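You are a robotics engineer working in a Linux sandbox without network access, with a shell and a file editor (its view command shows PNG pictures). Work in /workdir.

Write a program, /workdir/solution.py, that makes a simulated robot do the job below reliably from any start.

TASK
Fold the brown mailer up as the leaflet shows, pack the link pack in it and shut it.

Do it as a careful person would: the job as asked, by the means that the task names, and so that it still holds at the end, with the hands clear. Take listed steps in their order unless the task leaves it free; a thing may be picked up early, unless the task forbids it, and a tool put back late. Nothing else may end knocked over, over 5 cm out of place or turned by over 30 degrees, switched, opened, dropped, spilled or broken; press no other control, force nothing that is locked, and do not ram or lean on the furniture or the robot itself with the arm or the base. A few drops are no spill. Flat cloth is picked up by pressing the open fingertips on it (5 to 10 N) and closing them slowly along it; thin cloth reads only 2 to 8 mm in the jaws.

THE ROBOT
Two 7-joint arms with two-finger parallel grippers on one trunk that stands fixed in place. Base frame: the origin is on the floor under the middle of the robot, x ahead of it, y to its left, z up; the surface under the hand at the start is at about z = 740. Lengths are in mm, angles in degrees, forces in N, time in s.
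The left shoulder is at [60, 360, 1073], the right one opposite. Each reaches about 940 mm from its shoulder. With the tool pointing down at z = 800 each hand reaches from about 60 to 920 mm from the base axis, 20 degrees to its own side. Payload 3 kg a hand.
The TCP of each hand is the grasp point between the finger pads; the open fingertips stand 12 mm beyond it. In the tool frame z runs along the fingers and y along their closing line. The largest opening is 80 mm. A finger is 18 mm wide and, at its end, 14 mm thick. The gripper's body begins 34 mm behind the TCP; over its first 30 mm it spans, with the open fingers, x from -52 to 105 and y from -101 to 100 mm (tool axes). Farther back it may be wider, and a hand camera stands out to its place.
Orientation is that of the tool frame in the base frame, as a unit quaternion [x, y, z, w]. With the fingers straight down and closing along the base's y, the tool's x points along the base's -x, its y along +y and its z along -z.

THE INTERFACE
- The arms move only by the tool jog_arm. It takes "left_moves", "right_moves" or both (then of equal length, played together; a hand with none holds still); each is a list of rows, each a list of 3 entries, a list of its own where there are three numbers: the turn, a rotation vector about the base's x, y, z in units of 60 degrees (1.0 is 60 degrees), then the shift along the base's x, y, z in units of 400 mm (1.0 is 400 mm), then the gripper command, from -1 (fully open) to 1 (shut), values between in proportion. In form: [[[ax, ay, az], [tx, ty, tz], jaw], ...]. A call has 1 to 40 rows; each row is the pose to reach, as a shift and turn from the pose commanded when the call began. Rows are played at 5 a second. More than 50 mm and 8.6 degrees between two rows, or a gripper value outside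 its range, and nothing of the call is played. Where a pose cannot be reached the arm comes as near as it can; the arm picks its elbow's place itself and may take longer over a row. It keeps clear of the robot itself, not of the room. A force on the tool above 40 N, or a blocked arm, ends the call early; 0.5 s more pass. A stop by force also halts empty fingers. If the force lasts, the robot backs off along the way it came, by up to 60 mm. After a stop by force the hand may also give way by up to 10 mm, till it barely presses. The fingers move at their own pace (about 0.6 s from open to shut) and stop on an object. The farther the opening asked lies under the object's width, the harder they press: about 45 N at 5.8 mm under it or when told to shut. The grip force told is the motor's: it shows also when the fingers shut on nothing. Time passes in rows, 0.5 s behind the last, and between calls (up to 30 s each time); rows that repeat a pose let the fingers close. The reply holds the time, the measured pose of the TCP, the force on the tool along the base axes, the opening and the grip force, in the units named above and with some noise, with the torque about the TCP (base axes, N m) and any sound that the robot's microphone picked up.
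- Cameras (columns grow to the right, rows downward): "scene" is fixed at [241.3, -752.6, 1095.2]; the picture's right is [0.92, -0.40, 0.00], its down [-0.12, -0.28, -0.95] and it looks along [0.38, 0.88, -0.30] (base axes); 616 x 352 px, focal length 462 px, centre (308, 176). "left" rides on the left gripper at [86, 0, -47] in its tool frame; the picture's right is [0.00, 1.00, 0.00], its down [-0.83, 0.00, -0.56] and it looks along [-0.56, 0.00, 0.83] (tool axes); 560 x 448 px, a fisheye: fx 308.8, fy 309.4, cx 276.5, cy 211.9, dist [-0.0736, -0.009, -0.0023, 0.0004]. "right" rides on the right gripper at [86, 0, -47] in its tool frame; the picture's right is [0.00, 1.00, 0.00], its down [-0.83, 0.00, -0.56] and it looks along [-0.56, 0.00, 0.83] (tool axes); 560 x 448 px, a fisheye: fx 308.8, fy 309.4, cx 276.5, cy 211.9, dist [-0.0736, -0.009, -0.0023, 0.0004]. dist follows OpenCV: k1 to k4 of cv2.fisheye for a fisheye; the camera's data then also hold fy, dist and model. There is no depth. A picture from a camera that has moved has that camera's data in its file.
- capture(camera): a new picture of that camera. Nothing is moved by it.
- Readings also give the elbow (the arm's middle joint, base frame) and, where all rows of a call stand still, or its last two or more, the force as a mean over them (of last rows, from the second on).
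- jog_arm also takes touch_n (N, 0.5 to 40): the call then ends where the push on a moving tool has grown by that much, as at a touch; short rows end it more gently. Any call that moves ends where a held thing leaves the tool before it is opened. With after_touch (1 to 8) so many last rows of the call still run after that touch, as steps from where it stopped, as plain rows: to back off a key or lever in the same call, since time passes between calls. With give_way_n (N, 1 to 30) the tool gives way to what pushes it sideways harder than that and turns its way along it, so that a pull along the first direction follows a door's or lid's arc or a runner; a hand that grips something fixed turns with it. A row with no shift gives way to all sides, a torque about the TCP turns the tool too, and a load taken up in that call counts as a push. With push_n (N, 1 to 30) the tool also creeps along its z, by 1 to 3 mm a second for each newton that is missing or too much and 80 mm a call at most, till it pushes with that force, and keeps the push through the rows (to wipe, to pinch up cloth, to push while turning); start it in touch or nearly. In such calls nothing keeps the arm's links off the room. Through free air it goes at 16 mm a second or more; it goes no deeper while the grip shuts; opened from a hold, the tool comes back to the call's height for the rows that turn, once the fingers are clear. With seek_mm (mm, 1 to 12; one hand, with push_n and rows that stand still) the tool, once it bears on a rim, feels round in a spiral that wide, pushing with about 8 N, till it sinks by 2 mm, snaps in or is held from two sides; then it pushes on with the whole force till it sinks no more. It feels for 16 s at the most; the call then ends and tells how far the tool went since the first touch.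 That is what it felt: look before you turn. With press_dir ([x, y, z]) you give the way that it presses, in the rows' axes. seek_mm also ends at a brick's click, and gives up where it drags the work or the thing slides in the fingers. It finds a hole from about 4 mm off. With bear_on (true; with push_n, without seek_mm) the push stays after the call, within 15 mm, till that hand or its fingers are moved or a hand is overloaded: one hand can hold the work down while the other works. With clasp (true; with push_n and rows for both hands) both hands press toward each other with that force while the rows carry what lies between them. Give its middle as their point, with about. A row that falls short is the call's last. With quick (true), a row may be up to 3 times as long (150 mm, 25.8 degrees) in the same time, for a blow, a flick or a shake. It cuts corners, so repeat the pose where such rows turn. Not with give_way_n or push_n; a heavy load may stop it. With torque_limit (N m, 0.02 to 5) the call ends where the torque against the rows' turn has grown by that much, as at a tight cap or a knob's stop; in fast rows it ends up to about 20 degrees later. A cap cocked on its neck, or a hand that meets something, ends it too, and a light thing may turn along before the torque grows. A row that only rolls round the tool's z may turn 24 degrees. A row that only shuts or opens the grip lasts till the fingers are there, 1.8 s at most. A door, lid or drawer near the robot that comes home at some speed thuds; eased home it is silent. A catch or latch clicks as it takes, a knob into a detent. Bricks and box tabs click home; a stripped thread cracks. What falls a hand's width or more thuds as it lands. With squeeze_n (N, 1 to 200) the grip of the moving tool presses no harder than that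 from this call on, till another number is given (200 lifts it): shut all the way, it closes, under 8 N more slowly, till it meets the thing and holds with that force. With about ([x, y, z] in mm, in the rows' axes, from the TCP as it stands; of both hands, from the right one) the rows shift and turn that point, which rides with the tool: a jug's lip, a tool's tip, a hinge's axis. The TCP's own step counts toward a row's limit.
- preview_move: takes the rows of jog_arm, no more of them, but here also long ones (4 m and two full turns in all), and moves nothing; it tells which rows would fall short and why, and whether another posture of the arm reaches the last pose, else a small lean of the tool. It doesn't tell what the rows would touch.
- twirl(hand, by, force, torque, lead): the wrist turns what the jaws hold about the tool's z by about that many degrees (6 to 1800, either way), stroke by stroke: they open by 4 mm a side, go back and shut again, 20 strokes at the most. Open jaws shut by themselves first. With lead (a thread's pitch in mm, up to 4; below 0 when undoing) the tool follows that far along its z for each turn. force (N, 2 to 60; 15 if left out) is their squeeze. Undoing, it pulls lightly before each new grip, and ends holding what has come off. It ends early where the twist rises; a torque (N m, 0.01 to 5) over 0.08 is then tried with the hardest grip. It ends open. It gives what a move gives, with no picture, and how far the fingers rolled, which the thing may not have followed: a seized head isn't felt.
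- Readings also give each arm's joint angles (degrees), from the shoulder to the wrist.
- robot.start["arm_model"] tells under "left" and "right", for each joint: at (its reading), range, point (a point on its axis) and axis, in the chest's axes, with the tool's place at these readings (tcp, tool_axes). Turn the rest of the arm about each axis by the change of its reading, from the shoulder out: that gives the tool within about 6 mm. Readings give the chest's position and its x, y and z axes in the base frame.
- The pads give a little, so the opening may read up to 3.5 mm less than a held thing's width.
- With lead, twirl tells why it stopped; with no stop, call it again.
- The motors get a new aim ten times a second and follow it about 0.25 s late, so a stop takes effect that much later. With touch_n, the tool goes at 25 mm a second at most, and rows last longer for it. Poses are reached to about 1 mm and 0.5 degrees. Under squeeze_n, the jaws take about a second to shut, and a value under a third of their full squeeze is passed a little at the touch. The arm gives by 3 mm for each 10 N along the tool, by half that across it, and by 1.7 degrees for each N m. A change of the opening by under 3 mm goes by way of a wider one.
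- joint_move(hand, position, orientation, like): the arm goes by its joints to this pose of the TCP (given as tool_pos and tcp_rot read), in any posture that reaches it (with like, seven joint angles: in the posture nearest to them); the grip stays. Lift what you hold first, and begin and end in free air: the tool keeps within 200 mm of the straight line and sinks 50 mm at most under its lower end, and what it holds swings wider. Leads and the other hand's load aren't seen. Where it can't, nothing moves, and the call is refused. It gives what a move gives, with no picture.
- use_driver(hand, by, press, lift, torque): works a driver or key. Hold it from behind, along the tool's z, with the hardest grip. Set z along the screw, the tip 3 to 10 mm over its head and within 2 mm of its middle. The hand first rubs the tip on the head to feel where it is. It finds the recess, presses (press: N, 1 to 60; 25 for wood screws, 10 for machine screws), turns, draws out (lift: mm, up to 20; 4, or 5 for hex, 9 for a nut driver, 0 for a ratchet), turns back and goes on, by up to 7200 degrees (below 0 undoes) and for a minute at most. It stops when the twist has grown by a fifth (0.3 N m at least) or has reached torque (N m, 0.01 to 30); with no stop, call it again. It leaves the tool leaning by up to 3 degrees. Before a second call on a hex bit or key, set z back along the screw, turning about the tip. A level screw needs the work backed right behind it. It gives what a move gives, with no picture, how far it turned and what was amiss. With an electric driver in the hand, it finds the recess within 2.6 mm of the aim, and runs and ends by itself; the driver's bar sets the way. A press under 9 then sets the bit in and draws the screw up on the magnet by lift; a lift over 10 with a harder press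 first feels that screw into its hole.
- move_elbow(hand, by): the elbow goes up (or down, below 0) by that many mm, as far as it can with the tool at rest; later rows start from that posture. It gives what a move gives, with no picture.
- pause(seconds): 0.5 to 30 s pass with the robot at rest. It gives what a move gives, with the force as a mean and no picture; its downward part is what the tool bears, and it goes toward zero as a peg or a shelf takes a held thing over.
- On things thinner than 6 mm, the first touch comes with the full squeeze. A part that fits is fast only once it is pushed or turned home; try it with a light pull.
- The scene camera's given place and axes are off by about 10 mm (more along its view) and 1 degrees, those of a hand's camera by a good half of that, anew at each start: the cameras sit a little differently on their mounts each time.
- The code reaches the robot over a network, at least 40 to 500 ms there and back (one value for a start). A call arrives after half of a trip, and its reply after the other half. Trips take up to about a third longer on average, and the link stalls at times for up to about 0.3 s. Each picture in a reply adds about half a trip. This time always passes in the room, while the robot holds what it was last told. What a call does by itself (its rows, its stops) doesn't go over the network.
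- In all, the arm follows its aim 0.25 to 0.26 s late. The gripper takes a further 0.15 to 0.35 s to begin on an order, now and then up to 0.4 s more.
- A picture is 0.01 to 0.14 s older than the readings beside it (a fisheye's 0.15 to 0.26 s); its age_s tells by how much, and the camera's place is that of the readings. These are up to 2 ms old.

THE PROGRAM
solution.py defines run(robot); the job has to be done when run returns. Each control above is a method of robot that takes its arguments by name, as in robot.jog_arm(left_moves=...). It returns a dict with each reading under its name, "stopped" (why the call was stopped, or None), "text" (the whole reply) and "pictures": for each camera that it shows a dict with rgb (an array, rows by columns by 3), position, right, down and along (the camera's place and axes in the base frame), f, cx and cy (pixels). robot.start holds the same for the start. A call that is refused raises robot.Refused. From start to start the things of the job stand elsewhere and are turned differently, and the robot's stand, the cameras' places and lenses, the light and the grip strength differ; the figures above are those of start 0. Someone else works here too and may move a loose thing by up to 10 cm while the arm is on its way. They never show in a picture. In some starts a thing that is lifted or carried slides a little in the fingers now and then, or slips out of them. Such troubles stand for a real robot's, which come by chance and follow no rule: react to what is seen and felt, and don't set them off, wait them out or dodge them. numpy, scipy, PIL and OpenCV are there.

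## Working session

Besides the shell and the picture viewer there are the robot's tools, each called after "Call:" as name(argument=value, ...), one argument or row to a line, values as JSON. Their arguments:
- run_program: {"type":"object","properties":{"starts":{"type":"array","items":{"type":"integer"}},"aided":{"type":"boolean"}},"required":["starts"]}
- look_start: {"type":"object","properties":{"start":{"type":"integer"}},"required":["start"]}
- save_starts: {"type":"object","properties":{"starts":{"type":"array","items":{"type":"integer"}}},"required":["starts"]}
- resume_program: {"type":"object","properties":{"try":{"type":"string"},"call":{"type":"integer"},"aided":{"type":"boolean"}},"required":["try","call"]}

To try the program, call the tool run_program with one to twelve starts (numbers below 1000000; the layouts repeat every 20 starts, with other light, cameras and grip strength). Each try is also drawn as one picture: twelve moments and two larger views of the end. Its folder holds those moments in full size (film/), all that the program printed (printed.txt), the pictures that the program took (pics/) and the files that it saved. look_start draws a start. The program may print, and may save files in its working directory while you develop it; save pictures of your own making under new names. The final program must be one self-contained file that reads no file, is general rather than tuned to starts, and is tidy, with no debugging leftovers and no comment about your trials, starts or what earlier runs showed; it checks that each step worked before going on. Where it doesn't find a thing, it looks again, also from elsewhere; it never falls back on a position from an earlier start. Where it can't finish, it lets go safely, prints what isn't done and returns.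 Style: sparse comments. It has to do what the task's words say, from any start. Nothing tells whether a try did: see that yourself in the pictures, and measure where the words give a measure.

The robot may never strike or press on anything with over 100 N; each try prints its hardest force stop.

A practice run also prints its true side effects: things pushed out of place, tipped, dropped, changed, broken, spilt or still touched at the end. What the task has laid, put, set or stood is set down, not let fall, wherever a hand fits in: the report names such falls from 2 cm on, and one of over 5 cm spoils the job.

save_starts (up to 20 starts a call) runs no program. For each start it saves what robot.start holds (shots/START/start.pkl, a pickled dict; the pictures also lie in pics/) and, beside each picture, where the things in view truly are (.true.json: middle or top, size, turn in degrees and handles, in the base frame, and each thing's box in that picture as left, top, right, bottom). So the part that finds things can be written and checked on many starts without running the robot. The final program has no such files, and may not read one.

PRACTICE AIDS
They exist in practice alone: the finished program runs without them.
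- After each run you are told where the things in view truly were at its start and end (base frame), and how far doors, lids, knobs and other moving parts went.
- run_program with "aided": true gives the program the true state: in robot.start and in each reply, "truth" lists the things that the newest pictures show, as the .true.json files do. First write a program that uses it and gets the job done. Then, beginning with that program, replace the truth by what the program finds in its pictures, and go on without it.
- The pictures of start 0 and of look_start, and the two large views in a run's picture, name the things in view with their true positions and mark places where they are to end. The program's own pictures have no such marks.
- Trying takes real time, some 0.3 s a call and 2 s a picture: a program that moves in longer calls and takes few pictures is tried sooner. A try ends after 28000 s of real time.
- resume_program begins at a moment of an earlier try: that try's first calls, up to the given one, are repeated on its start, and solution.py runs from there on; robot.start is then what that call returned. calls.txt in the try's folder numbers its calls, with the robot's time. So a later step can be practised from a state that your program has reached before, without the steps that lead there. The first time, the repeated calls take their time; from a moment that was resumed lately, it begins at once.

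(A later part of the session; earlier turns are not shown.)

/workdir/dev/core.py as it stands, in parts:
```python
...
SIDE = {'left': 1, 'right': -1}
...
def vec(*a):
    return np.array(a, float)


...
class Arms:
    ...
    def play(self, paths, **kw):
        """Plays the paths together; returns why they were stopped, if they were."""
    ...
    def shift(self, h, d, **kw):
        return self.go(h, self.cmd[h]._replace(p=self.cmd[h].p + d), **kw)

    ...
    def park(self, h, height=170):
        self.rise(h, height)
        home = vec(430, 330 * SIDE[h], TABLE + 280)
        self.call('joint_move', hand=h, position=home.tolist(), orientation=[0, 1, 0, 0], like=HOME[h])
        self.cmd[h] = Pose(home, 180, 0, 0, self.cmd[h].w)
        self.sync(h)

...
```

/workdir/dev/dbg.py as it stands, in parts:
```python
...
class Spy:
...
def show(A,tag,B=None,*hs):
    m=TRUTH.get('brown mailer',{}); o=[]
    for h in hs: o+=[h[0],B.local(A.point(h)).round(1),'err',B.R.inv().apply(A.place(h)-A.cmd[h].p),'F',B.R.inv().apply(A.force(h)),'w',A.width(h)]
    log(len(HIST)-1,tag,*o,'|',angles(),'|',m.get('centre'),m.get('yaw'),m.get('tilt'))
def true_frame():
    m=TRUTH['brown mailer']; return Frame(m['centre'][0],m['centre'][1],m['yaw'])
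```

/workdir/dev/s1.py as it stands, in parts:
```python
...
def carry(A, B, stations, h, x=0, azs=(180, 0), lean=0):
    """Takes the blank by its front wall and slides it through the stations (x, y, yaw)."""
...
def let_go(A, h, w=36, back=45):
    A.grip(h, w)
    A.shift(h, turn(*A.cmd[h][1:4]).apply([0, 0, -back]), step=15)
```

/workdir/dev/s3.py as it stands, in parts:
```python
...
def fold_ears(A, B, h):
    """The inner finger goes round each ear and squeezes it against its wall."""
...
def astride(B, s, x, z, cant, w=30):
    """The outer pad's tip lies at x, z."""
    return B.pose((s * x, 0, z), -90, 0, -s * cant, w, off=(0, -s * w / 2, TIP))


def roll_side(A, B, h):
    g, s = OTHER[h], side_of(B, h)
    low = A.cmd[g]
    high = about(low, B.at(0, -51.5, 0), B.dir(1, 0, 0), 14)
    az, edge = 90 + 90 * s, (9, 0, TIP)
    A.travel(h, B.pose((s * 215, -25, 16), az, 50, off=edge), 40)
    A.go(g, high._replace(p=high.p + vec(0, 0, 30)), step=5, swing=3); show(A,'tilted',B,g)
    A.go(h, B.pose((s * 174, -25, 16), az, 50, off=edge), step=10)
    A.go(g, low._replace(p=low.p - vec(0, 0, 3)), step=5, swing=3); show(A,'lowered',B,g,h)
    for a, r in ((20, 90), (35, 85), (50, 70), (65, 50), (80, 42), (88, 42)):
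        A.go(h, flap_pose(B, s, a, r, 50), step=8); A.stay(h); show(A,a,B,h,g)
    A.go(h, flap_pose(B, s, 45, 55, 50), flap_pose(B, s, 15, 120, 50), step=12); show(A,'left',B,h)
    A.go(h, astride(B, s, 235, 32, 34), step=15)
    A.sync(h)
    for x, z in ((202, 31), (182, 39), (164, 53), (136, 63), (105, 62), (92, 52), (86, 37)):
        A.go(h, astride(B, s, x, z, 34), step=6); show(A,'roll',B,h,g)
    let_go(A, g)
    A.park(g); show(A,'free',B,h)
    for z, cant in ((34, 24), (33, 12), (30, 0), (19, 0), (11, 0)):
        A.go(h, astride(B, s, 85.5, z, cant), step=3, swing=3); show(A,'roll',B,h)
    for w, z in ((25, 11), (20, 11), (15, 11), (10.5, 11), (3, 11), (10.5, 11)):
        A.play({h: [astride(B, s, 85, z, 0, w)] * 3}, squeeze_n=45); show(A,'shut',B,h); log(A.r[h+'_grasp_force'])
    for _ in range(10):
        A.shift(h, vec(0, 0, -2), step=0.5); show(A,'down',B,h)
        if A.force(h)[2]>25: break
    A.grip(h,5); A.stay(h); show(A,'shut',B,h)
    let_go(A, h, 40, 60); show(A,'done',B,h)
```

```bash
cd /workdir
cat dev/model.py dev/chk.py dev/lay.py dev/cam.py; cat mk lq lg clr mont view; ls runs | tail -5; ./lq | tail -40
```

```text
"""Offline geometric model (mm, table top z=740): two arms + blank. Kinematics and distances only."""
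import numpy as np, mujoco, pickle, cv2
from scipy.spatial.transform import Rotation as Rot
from scipy.spatial import ConvexHull
AM=pickle.load(open('/workdir/shots/0/start.pkl','rb'))['arm_model']
CH=np.array([0,0,1073.1])
def fk(h,q):
    m=AM[h]; R=np.eye(3); t=np.zeros(3); ax=[];pt=[];T=[]
    for a,p,q0,qi in zip(m['axis'],m['point'],m['at'],q):
        a=np.array(a)/np.linalg.norm(a);p=np.array(p)
        ax.append(R@a);pt.append(R@p+t+CH)
        r=Rot.from_rotvec(a*np.radians(qi-q0)).as_matrix()
        t=t+R@(p-r@p); R=R@r; T.append((R,t+CH))
    return R@np.array(m['tcp'])+t+CH,Rot.from_matrix(R@np.array(m['tool_axes']).T),np.array(ax),np.array(pt),T
def ik(h,p,R,q,it=60):
    q=np.array(q,float); lo,hi=np.array(AM[h]['range']).T; mid=(lo+hi)/2; half=(hi-lo)/2
    for _ in range(it):
        pp,RR,ax,pt,_=fk(h,q)
        e=np.r_[(p-pp)/300,(R*RR.inv()).as_rotvec()]
        n=np.linalg.norm(e)
        if n<1e-4: break
        if n>0.2: e*=0.2/n
        J=np.vstack([np.cross(ax,pp-pt).T/300,ax.T]); W=np.diag(1/(1+20*np.abs((q-mid)/half)**12))
        q=np.clip(q+np.degrees(W@J.T@np.linalg.solve(J@W@J.T+1e-4*np.eye(6),e)),lo,hi)
    return q,n
def prism(poly): return np.array([(x,y,z) for x,y in poly for z in(-1.5,1.5)],float)
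def mir(P,s): return [(s*x,y) for x,y in P]
def rect(a,b,c,d): return [(a,c),(b,c),(b,d),(a,d)]
PAN={'base':(None,None,None,rect(-83.3,83.3,-51.5,51.5)),
 'front wall':('base',(0,-51.5),(-1,0),rect(-80,80,-99.5,-51.5)),
 'back wall':('base',(0,51.5),(1,0),rect(-80,80,51.5,99.4)),
 'lid':('back wall',(0,99.4),(1,0),rect(-72,72,99.4,199)),
 'tuck flap':('lid',(0,199),(1,0),[(-67,199),(67,199),(67,221),(64,231),(57,238),(47,241),(-47,241),(-57,238),(-64,231),(-67,221)])}
for n,s in(('left',-1),('right',1)):
    E=[(80,54.3),(123,54.3),(127,58),(127,81),(103,95),(80,97)]
    PAN[n+' back ear']=('back wall',(s*80,76),(0,-s),mir(E,s))
    PAN[n+' front ear']=('front wall',(s*80,-76),(0,-s),[(x,-y) for x,y in mir(E,s)])
    PAN[n+' outer wall']=('base',(s*83.3,0),(0,-s),mir(rect(83.3,131.3,-53,53),s))
    PAN[n+' wall top']=(n+' outer wall',(s*131.3,0),(0,-s),mir(rect(131.3,138.1,-49,49),s))
    PAN[n+' inner wall']=(n+' wall top',(s*138.1,0),(0,-s),mir([(138.1,-49),(184,-46),(184,46),(138.1,49)],s))
    PAN[n+' lid wing']=('lid',(s*72,148),(0,-s),mir([(72,102),(80,104),(92,113),(103,128),(111,143),(111,179),(72,191)],s))
def box(x0,x1,y0,y1,z0,z1): return np.array([(x,y,z) for x in(x0,x1) for y in(y0,y1) for z in(z0,z1)],float)
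def cyl(a,b,r,r2=None):
    a,b=np.array(a,float),np.array(b,float); d=(b-a)/np.linalg.norm(b-a); u=np.cross(d,[.3,.5,.81]); u/=np.linalg.norm(u); v=np.cross(d,u)
    t=np.linspace(0,2*np.pi,14)[:-1]; c=np.outer(np.cos(t),u)+np.outer(np.sin(t),v)
    return np.vstack([a+c*r,b+c*(r2 or r)])
HAND={'body':np.vstack([box(-19,19,-96,95,-34,-35),box(-22,22,-102,101,-44,-45),box(-27,27,-100,98,-90,-100),box(-15,15,-100,100,-110,-122),cyl((0,0,-92),(0,0,-107),32)]),
 'bbox':box(-52,-24,-19,19,-78,-43),
 'cam':Rot.from_euler('y',-34,degrees=True).apply(box(-11,11,-12,12,-22,0))+(86,0,-47),
 'stalk':cyl((92,0,-62),(30,0,-100),7),
 'l7':cyl((0,0,-107),(0,0,-160),45),
 'bulge':np.vstack([box(10,50,-40,-20,-158,-112),box(45,70,-75,-50,-145,-115)])}
FING=np.vstack([box(-9,9,0,14,-5,12.3),box(-10.5,10.5,0,26,-40,-28)])
def link_shapes(h):
    m=AM[h]; P=np.array(m['point']); A=np.array(m['axis']); tcp=np.array(m['tcp']); up=-np.array(m['tool_axes'][2])
    f=P[4]-P[3]; f/=np.linalg.norm(f); s=A[5]
    return {'l6a':(5,cyl(tcp+up*160,tcp+up*262,48)),'l6b':(5,cyl(P[5]-s*50,P[5]+s*30,50)),
      'l5':(4,np.vstack([cyl(P[5]+s*25,P[5]+s*115,52,42),cyl(P[4]-f*200+s*10,P[4]-f*190+s*10,55)])),
      'l4':(3,cyl(P[3],P[4]-f*200,65,58)),'el':(3,cyl(P[3]-A[3]*85,P[3]+A[3]*85,60)),'up':(2,cyl(P[0],P[2],62))}
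LS={h:link_shapes(h) for h in AM}
SH={}
for n,v in PAN.items(): SH['c:'+n]=prism(v[3])
SH['c:pack']=box(-47.5,47.5,-26,26,-15,15)
SH['t:table']=box(300,1000,-600,600,700,740)
for h in AM:
    for n,v in HAND.items(): SH[h[0].upper()+':'+n]=v
    SH[h[0].upper()+':f+']=FING; SH[h[0].upper()+':f-']=FING*(1,-1,1)
    for n,(i,v) in LS[h].items(): SH[h[0].upper()+':'+n]=v
NAMES=list(SH); IDX={n:i for i,n in enumerate(NAMES)}
xml='<mujoco><asset>'+''.join(f'<mesh name="m{i}" vertex="{" ".join(map(str,(SH[n]/1000).ravel()))}"/>' for i,n in enumerate(NAMES))+'</asset><worldbody>'+''.join(f'<body mocap="true"><geom type="mesh" mesh="m{i}"/></body>' for i in range(len(NAMES)))+'</worldbody></mujoco>'
M=mujoco.MjModel.from_xml_string(xml); D=mujoco.MjData(M)
FACES={n:ConvexHull(v) for n,v in SH.items()}
def card_T(ang,R0=np.eye(3),t0=np.array([0,0,741.5])):
    T={'base':(R0,t0)}
    for n,(par,pv,ax,_) in PAN.items():
        if par:
            r=Rot.from_rotvec(np.array([*ax,0])*np.radians(ang.get(n,0))).as_matrix(); p=np.array([*pv,0.]); R,t=T[par]
            T[n]=(R@r,t+R@(p-r@p))
    return T
def expand(a):
    K={'fw':['front wall'],'bw':['back wall'],'lid':['lid'],'tf':['tuck flap']}
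    for k,n in dict(fe='front ear',be='back ear',ow='outer wall',wt='wall top',iw='inner wall',W='lid wing').items():
        K['l'+k]=['left '+n];K['r'+k]=['right '+n];K[k]=['left '+n,'right '+n]
    return {n:v for k,v in a.items() for n in K.get(k,[k])}
def exact(A,B):
    from scipy.optimize import nnls
    c=A.mean(0); X=np.c_[(A-c).T,-(B-c).T]; W=1e4
    E=np.zeros((2,X.shape[1])); E[0,:len(A)]=W; E[1,len(A):]=W
    x=nnls(np.vstack([X,E]),np.r_[0,0,0,W,W],maxiter=2000)[0]
    return float(np.linalg.norm(X@x))
class Scene:
    def __init__(s): s.T={'t:table':(np.eye(3),np.zeros(3))}
    def card(s,ang,c=(470,0),yaw=90,R=None,z=741.5):
        for n,v in card_T(expand(ang),Rot.from_euler('z',yaw,degrees=True).as_matrix() if R is None else R,np.array([c[0],c[1],z])).items(): s.T['c:'+n]=v
    def pack(s,p,R): s.T['c:pack']=(R.as_matrix(),np.array(p,float))
    def hand(s,h,p,R,w,q=None):
        k=h[0].upper()+':'; R=R.as_matrix()
        for n in HAND: s.T[k+n]=(R,p)
        s.T[k+'f+']=(R,p+R[:,1]*w/2); s.T[k+'f-']=(R,p-R[:,1]*w/2)
        for n in LS[h]: s.T.pop(k+n,None)
        if q is not None:
            T=fk(h,q)[4]
            for n,(i,v) in LS[h].items(): s.T[k+n]=T[i]
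    def dists(s,A,B,lim=20):
        for n,(R,t) in s.T.items():
            i=IDX[n]; D.mocap_pos[i]=t/1000; mujoco.mju_mat2Quat(D.mocap_quat[i],np.ascontiguousarray(R).ravel())
        mujoco.mj_kinematics(M,D); out=[]
        for a in s.T:
            if a.startswith(A):
                for b in s.T:
                    if b.startswith(B):
                        i,j=IDX[a],IDX[b]
                        if np.linalg.norm(D.geom_xpos[i]-D.geom_xpos[j])>M.geom_rbound[i]+M.geom_rbound[j]+lim/1000: continue
                        d=mujoco.mj_geomDistance(M,D,i,j,lim/1000,None)*1000
                        if abs(d)<1e-6: d=exact(SH[a]@s.T[a][0].T+s.T[a][1],SH[b]@s.T[b][0].T+s.T[b][1])
                        if d<lim-1e-6: out.append((round(d,1),a,b))
        return sorted(out)
    def draw(s,az,el,c=(470,0,800),scale=1.3,W=480,H=400,text=''):
        a,e=np.radians([az,el]); v=np.array([np.cos(a)*np.cos(e),np.sin(a)*np.cos(e),np.sin(e)]); r=np.array([-np.sin(a),np.cos(a),0]); u=np.cross(v,r)
        im=np.full((H,W,3),235,np.uint8); Z=np.full((H,W),-1e9); ID=np.zeros((H,W),int); L=v*0.7+u*0.6+r*0.35
        for n,(R,t) in s.T.items():
            P=SH[n]@R.T+t-c; S=np.c_[W/2+P@r*scale,H/2-P@u*scale,P@v]; hull=FACES[n]
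            col=np.array({'c':(90,160,210),'t':(170,120,80),'L':(190,235,190),'R':(200,200,250)}[n[0]] if n!='c:pack' else (170,50,130),float)*(0.5 if n[2:] in('cam','bbox','stalk') else 0.75 if n[2:] in('f+','f-') else 1)
            for f,eq in zip(hull.simplices,hull.equations):
                nn=R@eq[:3]
                if nn@v<1e-3: continue
                q=S[f]; x0,y0=np.maximum(q[:,:2].min(0).astype(int),0); x1,y1=np.minimum(q[:,:2].max(0).astype(int)+2,(W,H))
                if x0>=x1 or y0>=y1: continue
                m=np.zeros((y1-y0,x1-x0),np.uint8); cv2.fillConvexPoly(m,np.round((q[:,:2]-(x0,y0))*16).astype(np.int32),1,8,4)
                X,Y=np.meshgrid(np.arange(x0,x1),np.arange(y0,y1)); z=np.clip(q[0,2]-((X-q[0,0])*(nn@r)-(Y-q[0,1])*(nn@u))/scale/(nn@v),q[:,2].min(),q[:,2].max())
                k=(m>0)&(z>Z[y0:y1,x0:x1]); Z[y0:y1,x0:x1][k]=z[k]; im[y0:y1,x0:x1][k]=col*(0.55+0.45*np.clip(nn@L,0,1)); ID[y0:y1,x0:x1][k]=IDX[n]+1
        e=(ID!=np.roll(ID,1,0))|(ID!=np.roll(ID,1,1)); im[e]//=2
        cv2.putText(im,text,(3,13),0,.45,(0,0,200),1); return im
def grid(ims,cols,path='/workdir/dev/t.png'):
    ims=list(ims)
    while len(ims)%cols: ims.append(ims[0]*0)
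    cv2.imwrite(path,np.vstack([np.hstack(ims[i:i+cols]) for i in range(0,len(ims),cols)]))
def from_hist(r,ang=None):
    S=Scene(); T={t['name'].replace('brown mailer ',''):t for t in r.get('truth',[])}; ang={} if ang is None else ang
    ang.update({k:v['now'] for k,v in T.items() if 'now' in v})
    if 'brown mailer' in T:
        m=T['brown mailer']; R=None
        if m['tilt']>1:
            K=[k for k in T if k in PAN and 'pivot' in T[k]]; C=card_T(ang,t0=np.zeros(3))
            A=np.array([C[k][0]@np.array([*PAN[k][2],0.]) for k in K]); Bv=np.array([T[k]['axis'] for k in K]); R=Rot.align_vectors(Bv,A)[0].as_matrix()
        S.card(ang,m['centre'],m['yaw'],R,max(741.5,m['centre'][2]))
    if 'link pack' in T: S.pack(T['link pack']['centre'],Rot.from_euler('z',T['link pack']['yaw'],degrees=True))
    for h in AM: S.hand(h,np.array(r[h+'_tool_pos']),Rot.from_quat(r[h+'_tcp_rot']),r[h+'_grip_width'],r[h+'_joint angles'])
    return S
import sys; sys.path.insert(0,'/workdir/dev')
from model import *
def load(*names):
    G={}
    for n in ('core',)+names: exec(open(f'/workdir/dev/{n}.py').read(),G)
    return G
Q={'left':[6,-27,-2,154,-1,53,6],'right':[6,-27,-2,154,-1,53,6]}
def put(S,G,h,q,reset=False):
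    R=G['turn'](*q[1:4])
    if reset:
        Q[h]=G['HOME'][h]; az=q.az+G['wound'](h,q)-G['twist'](h,q); p0=np.array([430,330*G['SIDE'][h],1020.])
        for k in np.linspace(0,1,12): Q[h],e=ik(h,p0+(q.p-p0)*k,G['turn'](180+(az-180)*k,q.lean*k,q.cant*k),Q[h])
    Q[h],e=ik(h,q.p,R,Q[h]); S.hand(h,q.p,R,q.w,Q[h]); return e
def report(S,tag,lim=15):
    print(tag,[(d,a,b) for d,a,b in S.dists('L','R',lim+15)[:2]],[(d,a,b[2:]) for d,a,b in S.dists(('L','R'),('c','t'),lim/2) if a[2]!='f'][:4])
import json,glob,sys
sys.path.insert(0,'/workdir/dev')
from model import *
def layout(i):
    T={}
    for f in glob.glob(f'/workdir/shots/{i}/pics/*.true.json'):
        t=json.load(open(f)); t=t if isinstance(t,list) else t.get('things',t)
        for x in t: T[x['name']]=x
    return T
if __name__=='__main__':
    from cam import *
    out=[]
    for i in range(20):
        T=layout(i); d=load(f'/workdir/shots/{i}/pics/000_scene')
        im=ortho(d,(550,0),-90,(-550,550),(-400,450),0.28,740)[:,:,::-1].copy()
        im=np.clip(im*1.5,0,255).astype(np.uint8)
        f=lambda P:np.round(np.c_[(550-P[:,1])*0.28,(1000-P[:,0])*0.28]).astype(np.int32)
        m=T['brown mailer']; R=Rot.from_euler('z',m['yaw'],degrees=True)
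        for n,v in PAN.items(): cv2.polylines(im,[f(R.apply(np.c_[v[3],np.zeros(len(v[3]))])+m['centre'])],True,(0,0,255) if n=='front wall' else (0,255,255),1)
        for n in('link pack','leaflet'):
            if n in T:
                m=T[n]; a,b=m['size'][0]/2,m['size'][1]/2; cv2.polylines(im,[f(Rot.from_euler('z',m['yaw'],degrees=True).apply(np.c_[rect(-a,a,-b,b),np.zeros(4)])+m['centre'])],True,(255,0,255),1)
        cv2.putText(im,f"{i} {T['brown mailer']['centre'][:2]} {T['brown mailer']['yaw']}",(3,13),0,.42,(255,255,255),1); out.append(im)
    grid(out,5)
import json,numpy as np,cv2
def load(p):
    d=json.load(open(p+'.json')); d['rgb']=cv2.imread(p+'.png')[:,:,::-1].copy(); return d
def project(d,P):
    P=np.asarray(P,float)-d['position']
    x,y,z=P@np.array(d['right']),P@np.array(d['down']),P@np.array(d['along'])
    if d.get('model')=='fisheye':
        r=np.hypot(x,y)+1e-9; t=np.arctan2(r,z); k=d['dist']
        td=t*(1+k[0]*t**2+k[1]*t**4+k[2]*t**6+k[3]*t**8)
        return np.stack([d['f']*td*x/r+d['cx'],d['fy']*td*y/r+d['cy']],-1)
    return np.stack([d['f']*x/z+d['cx'],d.get('fy',d['f'])*y/z+d['cy']],-1)
def ortho(d,c,yaw,xr,yr,s,z):
    a=np.radians(yaw); X,Y=np.meshgrid(np.arange(xr[0],xr[1],1/s),np.arange(yr[1],yr[0],-1/s))
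    P=np.stack([c[0]+X*np.cos(a)-Y*np.sin(a),c[1]+X*np.sin(a)+Y*np.cos(a),X*0+z],-1)
    uv=project(d,P).astype(np.float32)
    return cv2.remap(d['rgb'],uv[...,0],uv[...,1],cv2.INTER_CUBIC)
#!/bin/sh
cd /workdir; for f in "$@"; do cat dev/$f.py; done > solution.py; python3 -m py_compile solution.py
#!/bin/bash
# lq [from-regex]: compact log of the last run
./lg | sed -E 's/err \[[^]]*\] //g; s/(l[fb]e|tf|l)=-?[0-9] //g; s/(\] F \[[^]]*\] w [0-9.]+) [lr] \[.*w [0-9.]+ \|/\1 |/; s/\.0([],])/\1/g; s/, /,/g' | grep -v '^   N' | sed -n "/${1:-.}/,\$p" | cut -c1-200
#!/bin/sh
for d in $(ls -d /workdir/runs/*|tail -${1:-1}); do [ -n "$1" ] && echo "== $(basename $d)"; cut -c1-260 $d/log.txt | grep -E "${2:-.}"; done
#!/usr/bin/env python3
# clr RUN|- [lim] [from] [to]: closest hand-hand and non-finger hand-card/table approaches, also along the rows
import sys,glob; sys.path.insert(0,'/workdir/dev')
from model import *
run=sorted(glob.glob('/workdir/runs/*'))[-1] if sys.argv[1]=='-' else glob.glob('/workdir/runs/'+sys.argv[1]+'*')[0]
lim=float(sys.argv[2]) if len(sys.argv)>2 else 15
lo=int(sys.argv[3]) if len(sys.argv)>3 else 0; hi=int(sys.argv[4]) if len(sys.argv)>4 else 9999
H=pickle.load(open(run+'/hist.pkl','rb')); ang={}; best={}
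def note(S,i,card=True):
    for d,a,b in S.dists('L','R',lim)+[x for x in S.dists(('L','R'),('c','t') if card else 't',lim/2) if x[1][2]!='f']:
        if d<best.get((a,b),(99,))[0]: best[a,b]=(d,i)
for i,r in enumerate(H):
    if lo<=i<=hi and i and r['tag']=='jog_arm' and 'kw' in r:
        o=H[i-1]
        for h in AM:
            rows=r['kw'].get(h+'_moves') or []; q=o[h+'_joint angles']
            far=max([np.linalg.norm(w[1])*400 for w in rows]+[0])>60
            for w in rows[:-1] if far else []:
                p=np.array(o[h+'_tool_pos'])+np.array(w[1])*400; R=Rot.from_rotvec(np.array(w[0])*60,degrees=True)*Rot.from_quat(o[h+'_tcp_rot'])
                q,e=ik(h,p,R,q,15); S.hand(h,p,R,40*(1-w[2]),q); note(S,i-.5)
    S=from_hist(r,ang)
    if lo<=i<=hi: note(S,i)
print('; '.join(f'{i}:{a}-{b.replace("c:","")} {d}' for (a,b),(d,i) in sorted(best.items(),key=lambda x:x[1][1])))
#!/usr/bin/env python3
import sys,glob,cv2,numpy as np,os
run=sorted(glob.glob('/workdir/runs/*'))[-1] if sys.argv[1]=='-' else glob.glob('/workdir/runs/'+sys.argv[1]+'*')[0]
pat=sys.argv[2]; cols=int(sys.argv[3]); sc=float(sys.argv[4]) if len(sys.argv)>4 else 1
f=[x for x in sorted(glob.glob(run+'/'+pat)) if '/000_' not in x and not x.endswith('json')]
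if len(sys.argv)>5: f=eval('f['+sys.argv[5]+']')
crop=eval(sys.argv[6]) if len(sys.argv)>6 else None
im=[cv2.imread(x) for x in f]
if crop: im=[i[crop[1]:crop[3],crop[0]:crop[2]] for i in im]
H=max(i.shape[0] for i in im); W=max(i.shape[1] for i in im); out=[]
for x,i in zip(f,im):
    o=np.zeros((H,W,3),np.uint8); o[:i.shape[0],:i.shape[1]]=np.clip(i*min(2,230/np.percentile(i,99)),0,255)
    o=cv2.resize(o,None,fx=sc,fy=sc,interpolation=cv2.INTER_AREA if sc<1 else cv2.INTER_CUBIC); cv2.putText(o,os.path.basename(x)[:-4],(3,14),0,.5,(0,255,255),1); out.append(o)
while len(out)%cols: out.append(out[0]*0)
cv2.imwrite('/workdir/dev/t.png',np.vstack([np.hstack(out[i:i+cols]) for i in range(0,len(out),cols)]))
print(run,len(f))
#!/usr/bin/env python3
# view RUN|- calls 'az,el;az,el' cols [scale]
import sys,glob; sys.path.insert(0,'/workdir/dev')
from model import *
run=sorted(glob.glob('/workdir/runs/*'))[-1] if sys.argv[1]=='-' else glob.glob('/workdir/runs/'+sys.argv[1]+'*')[0]
H=pickle.load(open(run+'/hist.pkl','rb')); want=[int(x)%len(H) for x in sys.argv[2].split(',')]; ang={}; out=[]
for i,r in enumerate(H):
    if i in want:
        S=from_hist(r,ang); c=S.T['c:base'][1]+(0,0,45)
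        print(i,'LR',S.dists('L','R',60)[:2],[d for d in S.dists(('L','R'),'c',3)])
        for v in sys.argv[3].split(';'): out.append(S.draw(*eval(v),c=c,scale=float(sys.argv[5]) if len(sys.argv)>5 else 1.3,W=400,H=320,text=str(i)))
    else: ang.update({t['name'].replace('brown mailer ',''):t['now'] for t in r.get('truth',[]) if 'now' in t})
grid(out,int(sys.argv[4]))
038_start16
039_start16
040_start16
041_start16
042_start16
19 left r [202.3,-26.8,23] F [0,0,-0.2] w 0.0 | bw=85 fw=87 lbe=-22 lfe=-23 rbe=89 rfe=82 row=44 | [468,-86,742] -90.0 0
21 roll r [189,0.3,39.3] F [-0,-0.2,0] w 30.2 | bw=85 fw=87 lbe=-22 lfe=-23 rbe=83 rfe=82 row=44 | [468,-86,742] -90.0 0
22 roll r [168.1,0.2,47.6] F [-0.5,0.5,-0.1] w 30.2 | bw=85 fw=87 lbe=-22 lfe=-23 rbe=83 rfe=83 row=48 | [468,-86,742] -90.0 0
23 roll r [151.4,-0.4,60.8] F [-0.7,0.5,0.2] w 29.8 | bw=84 fw=87 lbe=-22 lfe=-23 rbe=84 rfe=85 row=60 | [468,-86,742] -90.0 0
24 roll r [123.9,-0.1,70.6] F [0.9,-1.6,0.6] w 29.8 | bw=84 fw=87 lbe=-22 lfe=-23 rbe=87 rfe=88 riw=2 row=78 rwt=3 | [468,-86,742] -90.0 0
25 roll r [93.9,0.1,69.9] F [2.2,1.5,-0.7] w 29.8 | bw=84 fw=87 lbe=-22 lfe=-23 rbe=90 rfe=90 riw=10 row=91 rwt=13 | [469,-85,742] -89.0 0
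26 roll r [79.7,-0.5,61.1] F [1.5,1.9,1.5] w 29.8 | bw=84 fw=87 lbe=-22 lfe=-23 rbe=90 rfe=90 riw=13 row=90 rwt=34 | [469,-85,742] -89.0 0
27 roll r [73,-0.8,46.5] F [0.9,-0.2,2.9] w 30.3 | bw=84 fw=87 lbe=-22 lfe=-23 rbe=90 rfe=90 riw=11 row=90 rwt=71 | [469,-86,741] -89.0 0
31 free r [73.2,-0.8,46.1] F [-0.5,-0.1,2.3] w 30.0 | bw=84 fw=87 lbe=-22 lfe=-23 rbe=90 rfe=90 riw=7 row=90 rwt=75 | [469,-85,741] -89.0 0
32 roll r [71.8,0.4,40.8] F [0.8,0.9,4.6] w 29.9 | bw=84 fw=87 lbe=-22 lfe=-23 rbe=90 rfe=90 riw=10 row=90 rwt=91 | [469,-85,741] -89.0 0
33 roll r [70,0.7,37.9] F [0.1,-0.2,3.2] w 30.3 | bw=85 fw=87 lbe=-22 lfe=-23 rbe=90 rfe=90 riw=18 row=90 rwt=96 | [469,-85,741] -89.0 0
34 roll r [70.5,1,31.1] F [-0.5,-0.7,3.7] w 30.2 | bw=86 fw=87 lbe=-22 lfe=-23 rbe=90 rfe=90 riw=34 row=90 rwt=98 | [469,-86,741] -89.0 0
35 roll r [70.6,0.3,20.4] F [0.8,0.4,3] w 30.3 | bw=86 fw=87 lbe=-22 lfe=-23 rbe=90 rfe=90 riw=45 row=90 rwt=99 | [469,-87,741] -90.0 0
36 roll r [70.6,0.9,12.1] F [1.1,0.3,3.6] w 30.6 | bw=86 fw=87 lbe=-22 lfe=-23 rbe=90 rfe=90 riw=52 row=90 rwt=99 | [469,-87,741] -90.0 0
  STOP 37 stopped in row 3 (right hand): the held thing left the tool; the commanded pose is now the measured one
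37 shut r [72.8,0.4,12.1] F [0.2,1,0.7] w 25.7 | bw=86 fw=87 lbe=-22 lfe=-23 rbe=89 rfe=89 riw=77 row=88 rwt=81 | [469,-86,742] -90.0 0
1.1
38 shut r [75.5,0.5,11.7] F [-0.5,1.1,2] w 20.4 | bw=86 fw=87 lbe=-22 lfe=-23 rbe=89 rfe=89 riw=80 row=89 rwt=85 | [470,-87,741] -90.0 0
3.1
39 shut r [78.3,0.3,11.6] F [0.7,-1.6,2.9] w 17.2 | bw=86 fw=87 lbe=-22 lfe=-23 rbe=90 rfe=90 riw=93 row=90 rwt=76 | [469,-88,741] -90.0 0
7.9
  STOP 40 stopped in row 3 (right hand): the held thing left the tool; the commanded pose is now the measured one
40 shut r [81,0.9,10.9] F [0.1,0.4,1] w 9.5 | bw=86 fw=87 lbe=-22 lfe=-23 rbe=89 rfe=89 riw=102 row=90 rwt=79 | [470,-87,741] -90.0 0
3.4
  text 41 heard: click
41 shut r [83.7,0.2,10.7] F [0.2,-0.2,0.6] w 9.0 | bw=86 fw=87 lbe=-22 lfe=-23 rbe=89 rfe=89 riw=100 row=90 rwt=81 | [469,-90,742] -90.0 0
21.0
42 shut r [80.1,-0.1,10.7] F [-0.3,0,-0.7] w 10.3 | bw=86 fw=87 lbe=-22 lfe=-23 rbe=89 rfe=89 riw=98 row=90 rwt=81 | [469,-86,742] -90.0 0
0.4
43 down r [80.1,-0.2,9.1] F [0.3,0.2,-0.2] w 10.3 | bw=86 fw=87 lbe=-22 lfe=-23 rbe=89 rfe=89 riw=98 row=89 rwt=81 | [469,-86,741] -90.0 0
44 down r [80,0.1,7.3] F [0.1,-0.8,1.4] w 10.3 | bw=86 fw=87 lbe=-22 lfe=-23 rbe=89 rfe=89 riw=97 row=89 rwt=82 | [469,-86,741] -90.0 0
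45 down r [80,0.1,5.6] F [0.3,-0.2,0.6] w 10.4 | bw=86 fw=87 lbe=-22 lfe=-23 rbe=89 rfe=89 riw=97 row=89 rwt=82 | [469,-86,741] -90.0 0
46 down r [80,0.2,5.5] F [1.6,-1.6,5.6] w 10.4 | bw=86 fw=87 lbe=-22 lfe=-23 rbe=89 rfe=89 riw=97 row=89 rwt=82 | [469,-86,741] -90.0 0
47 down r [80,0.6,4.6] F [2.1,-2.8,8.5] w 10.9 | bw=86 fw=87 lbe=-22 lfe=-23 rbe=89 rfe=89 riw=90 row=89 rwt=89 | [469,-86,741] -90.0 0
48 down r [79.8,0.8,4.3] F [3.5,-5,17] w 11.1 | bw=86 fw=87 lbe=-22 lfe=-23 rbe=89 rfe=89 riw=88 row=90 rwt=91 | [469,-86,741] -90.0 0
49 down r [79.6,0.9,4.3] F [3.7,-3.3,18.1] w 11.1 | bw=86 fw=87 lbe=-22 lfe=-23 rbe=89 rfe=89 riw=88 row=90 rwt=91 | [469,-86,742] -90.0 0
50 down r [79.4,0.8,4.1] F [4.1,-7.9,24.3] w 11.4 | bw=86 fw=87 lbe=-22 lfe=-23 rbe=90 rfe=90 riw=88 row=90 rwt=92 | [469,-86,742] -90.0 0
51 down r [79.5,1.1,4] F [2.9,-6.4,28.3] w 11.4 | bw=86 fw=87 lbe=-22 lfe=-23 rbe=90 rfe=90 riw=87 row=90 rwt=92 | [469,-86,742] -90.0 1
53 shut r [80.4,1.5,4] F [6.9,-3.7,26.8] w 9.2 | bw=86 fw=87 lbe=-22 lfe=-23 rbe=89 rfe=89 riw=86 row=90 rwt=94 | [470,-86,743] -90.0 1
55 done r [79.6,1.1,52.6] F [0.3,0.8,0.1] w 40.2 | bw=86 fw=87 lbe=-22 lfe=-23 rbe=89 rfe=89 riw=86 row=89 rwt=94 | [470,-86,741] -90.0 0
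```

```bash
cd /workdir; ls runs/042_start16 runs/042_start16/*/; tail -5 runs/042_start16/calls.txt; ./mont - 'pics/*' 2 1
```

```text
runs/042_start16:
calls.txt
film
film.png
hist.pkl
log.txt
pics
printed.txt
solution.py

runs/042_start16/film/:
00_231s.png
01_233s.png
02_233s.png
03_245s.png
04_261s.png
05_275s.png
06_275s.png
07_291s.png
08_307s.png
09_323s.png
10_323s.png
11_323s.png

runs/042_start16/pics/:
139_scene.json
139_scene.png
199_scene.json
199_scene.png
200_right.json
200_right.png
159 319.0 s jog_arm
160 320.9 s jog_arm
161 322.4 s jog_arm
162 322.7 s capture
163 323.0 s capture
/workdir/runs/042_start16 3
```

View /workdir/dev/t.png

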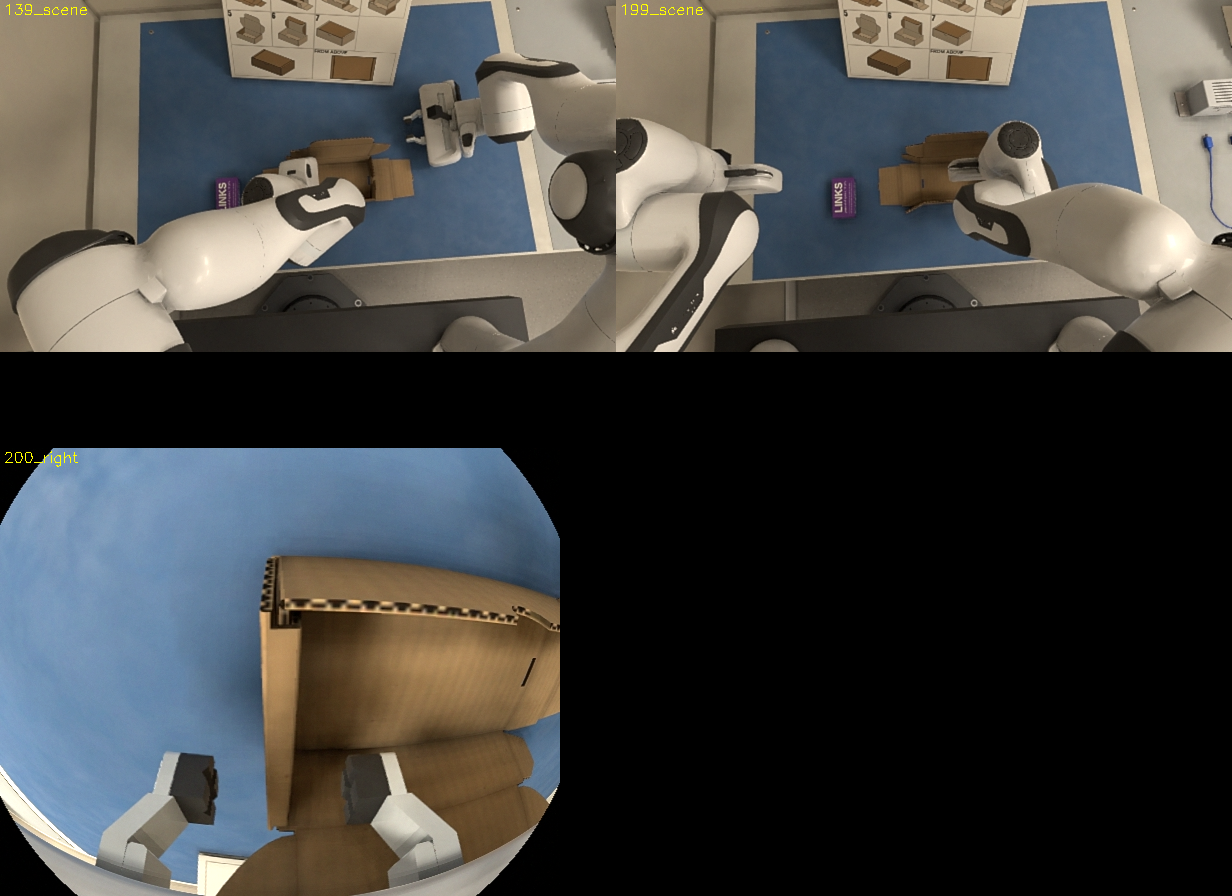

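View /workdir/runs/042_start16/film.png

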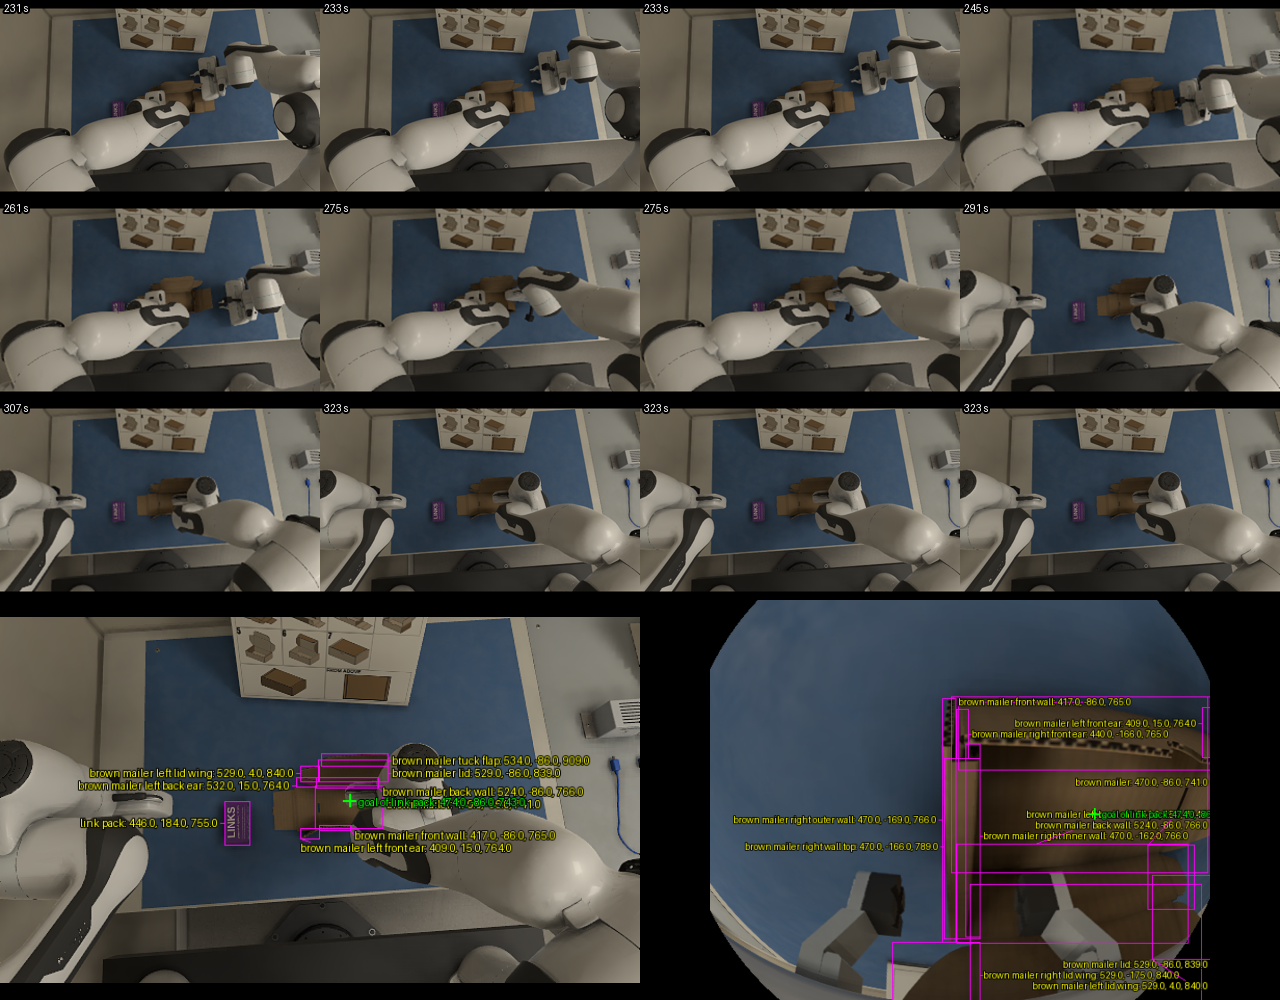

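```bash
cd /workdir; python3 - <<'E'
s=open('dev/s3.py').read()
i=s.index("    for w, z in ((25, 11)")
s=s[:i]+'''    for w in (25, 20, 15, 10.5, 3, 10.5):
        A.play({h: [astride(B, s, 85, 11, 0, w)] * 3}, squeeze_n=45); show(A,'shut',B,h)
    A.shift(h, vec(0, 0, -14), step=1, touch_n=14); show(A,'down',B,h)
    let_go(A, h, 40, 60); show(A,'done',B,h)
'''
open('dev/s3.py','w').write(s)
E
cat > dev/e20.py <<'E'
def run(robot):
    A=Arms(Spy(robot)); A.robot.capture(camera='scene'); B=true_frame()
    A.park('right')
    B=carry(A,B,[(B.c[0],-176,-90)],'right',48,(0,),-25)
    A.robot.capture(camera='scene'); B=true_frame()
    fold_ears(A,B,'left'); A.robot.capture(camera='scene'); show(A,'end')
    roll_side(A,true_frame(),'left'); A.robot.capture(camera='scene'); A.robot.capture(camera='left')
    A.park('left'); A.robot.capture(camera='scene')
E
./mk core dbg s1 s2 s3 e20
```

```text
(no output)
```

Call:
resume_program(
  try="042_start16",
  call=163,
  aided=true,
)

```text
start 16: the program ran to its end; ended at 470 s after 85 calls; force stops 0; side effects: none; picture: runs/043_start16/film.png
truly, at the start (base frame, mm): brown mailer middle [464.0, -106.0, 741.0], turned -148.0 degrees; link pack middle [446.0, 184.0, 755.0], turned -1.0 degrees; brown mailer inside top [466.0, -109.0, 743.0], turned -148.0 degrees; brown mailer right lid wing middle [468.0, -281.0, 741.0], turned to 0.0 degrees (shut 90.0, open 0.0); brown mailer tuck flap middle [580.0, -293.0, 741.0], turned to -0.0 degrees (shut 90.0, open 0.0); brown mailer lid middle [543.0, -233.0, 741.0], turned to -0.0 degrees (shut 90.0, open 0.0); brown mailer right back ear middle [416.0, -222.0, 741.0], turned to 0.0 degrees (shut 90.0, open 0.0); brown mailer back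 wall middle [504.0, -170.0, 741.0], turned to -0.0 degrees (shut 90.0, open 0.0); brown mailer left lid wing middle [619.0, -187.0, 741.0], turned to 0.0 degrees (shut 90.0, open 0.0); brown mailer right outer wall middle [373.0, -162.0, 741.0], turned to -0.0 degrees (shut 90.0, open 0.0); brown mailer right wall top middle [350.0, -177.0, 741.0], turned to -0.0 degrees (shut 90.0, open 0.0); brown mailer left back ear middle [590.0, -115.0, 741.0], turned to 0.0 degrees (shut 90.0, open 0.0); brown mailer right inner wall middle [327.0, -191.0, 741.0], turned to 0.0 degrees (shut 90.0, open 0.0); brown mailer left front ear middle [512.0, 11.0, 741.0], turned to -0.0 degrees (shut 90.0, open 0.0); brown mailer left outer wall middle [556.0, -49.0, 741.0], turned to -0.0 degrees (shut 90.0, open 0.0); brown mailer right front ear middle [339.0, -96.0, 741.0], turned to -0.0 degrees (shut 90.0, open 0.0)
truly, at the end (base frame, mm): brown mailer middle [472.0, -175.0, 741.0], turned -90.0 degrees; link pack middle [447.0, 185.0, 755.0], turned 0.0 degrees; brown mailer inside top [476.0, -175.0, 743.0], turned -90.0 degrees; brown mailer tuck flap middle [526.0, -176.0, 910.0], turned to 0.9 degrees (shut 90.0, open 0.0); brown mailer right lid wing middle [525.0, -265.0, 841.0], turned to 0.1 degrees (shut 90.0, open 0.0); brown mailer right wall top middle [472.0, -256.0, 789.0], turned to 93.4 degrees (shut 90.0, open 0.0); brown mailer lid middle [525.0, -176.0, 839.0], turned to -0.5 degrees (shut 90.0, open 0.0); brown mailer right front ear middle [441.0, -255.0, 765.0], turned to 89.4 degrees (shut 90.0, open 0.0); brown mailer right outer wall middle [472.0, -259.0, 766.0], turned to 89.4 degrees (shut 90.0, open 0.0); brown mailer right inner wall middle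 [472.0, -252.0, 766.0], turned to 85.7 degrees (shut 90.0, open 0.0); brown mailer front wall middle [420.0, -175.0, 765.0], turned to 86.7 degrees (shut 90.0, open 0.0); brown mailer back wall middle [524.0, -176.0, 766.0], turned to 89.5 degrees (shut 90.0, open 0.0); brown mailer left lid wing middle [526.0, -87.0, 841.0], turned to -0.0 degrees (shut 90.0, open 0.0); brown mailer left wall top middle [473.0, -95.0, 790.0], turned to 90.3 degrees (shut 90.0, open 0.0); brown mailer left inner wall middle [473.0, -99.0, 766.0], turned to 88.8 degrees (shut 90.0, open 0.0); brown mailer left front ear middle [442.0, -95.0, 765.0], turned to 89.4 degrees (shut 90.0, open 0.0)
truly, parts that move: brown mailer right lid wing turns from 90 (shut) to 0 (open) degrees: 0 at the start, 0 to 0.1 on the way, 0.1 at the end; brown mailer tuck flap turns from 90 (shut) to 0 (open) degrees: -0 at the start, -0 to 1 on the way, 0.9 at the end; brown mailer lid turns from 90 (shut) to 0 (open) degrees: -0 at the start, -0.6 to -0 on the way, -0.5 at the end; brown mailer right back ear turns from 90 (shut) to 0 (open) degrees: 0 at the start, 0 to 90.1 on the way, 89.4 at the end; brown mailer back wall turns from 90 (shut) to 0 (open) degrees: -0 at the start, -0 to 89.6 on the way, 89.5 at the end; brown mailer left lid wing turns from 90 (shut) to 0 (open) degrees: 0 at the start, 0 to 0.1 on the way, -0 at the end; brown mailer right outer wall turns from 90 (shut) to 0 (open) degrees: -0 at the start, -0 to 90.6 on the way, 89.4 at the end; brown mailer right wall top turns from 90 (shut) to 0 (open) degrees: -0 at the start, -2.2 to 98.6 on the way, 93.4 at the end
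```

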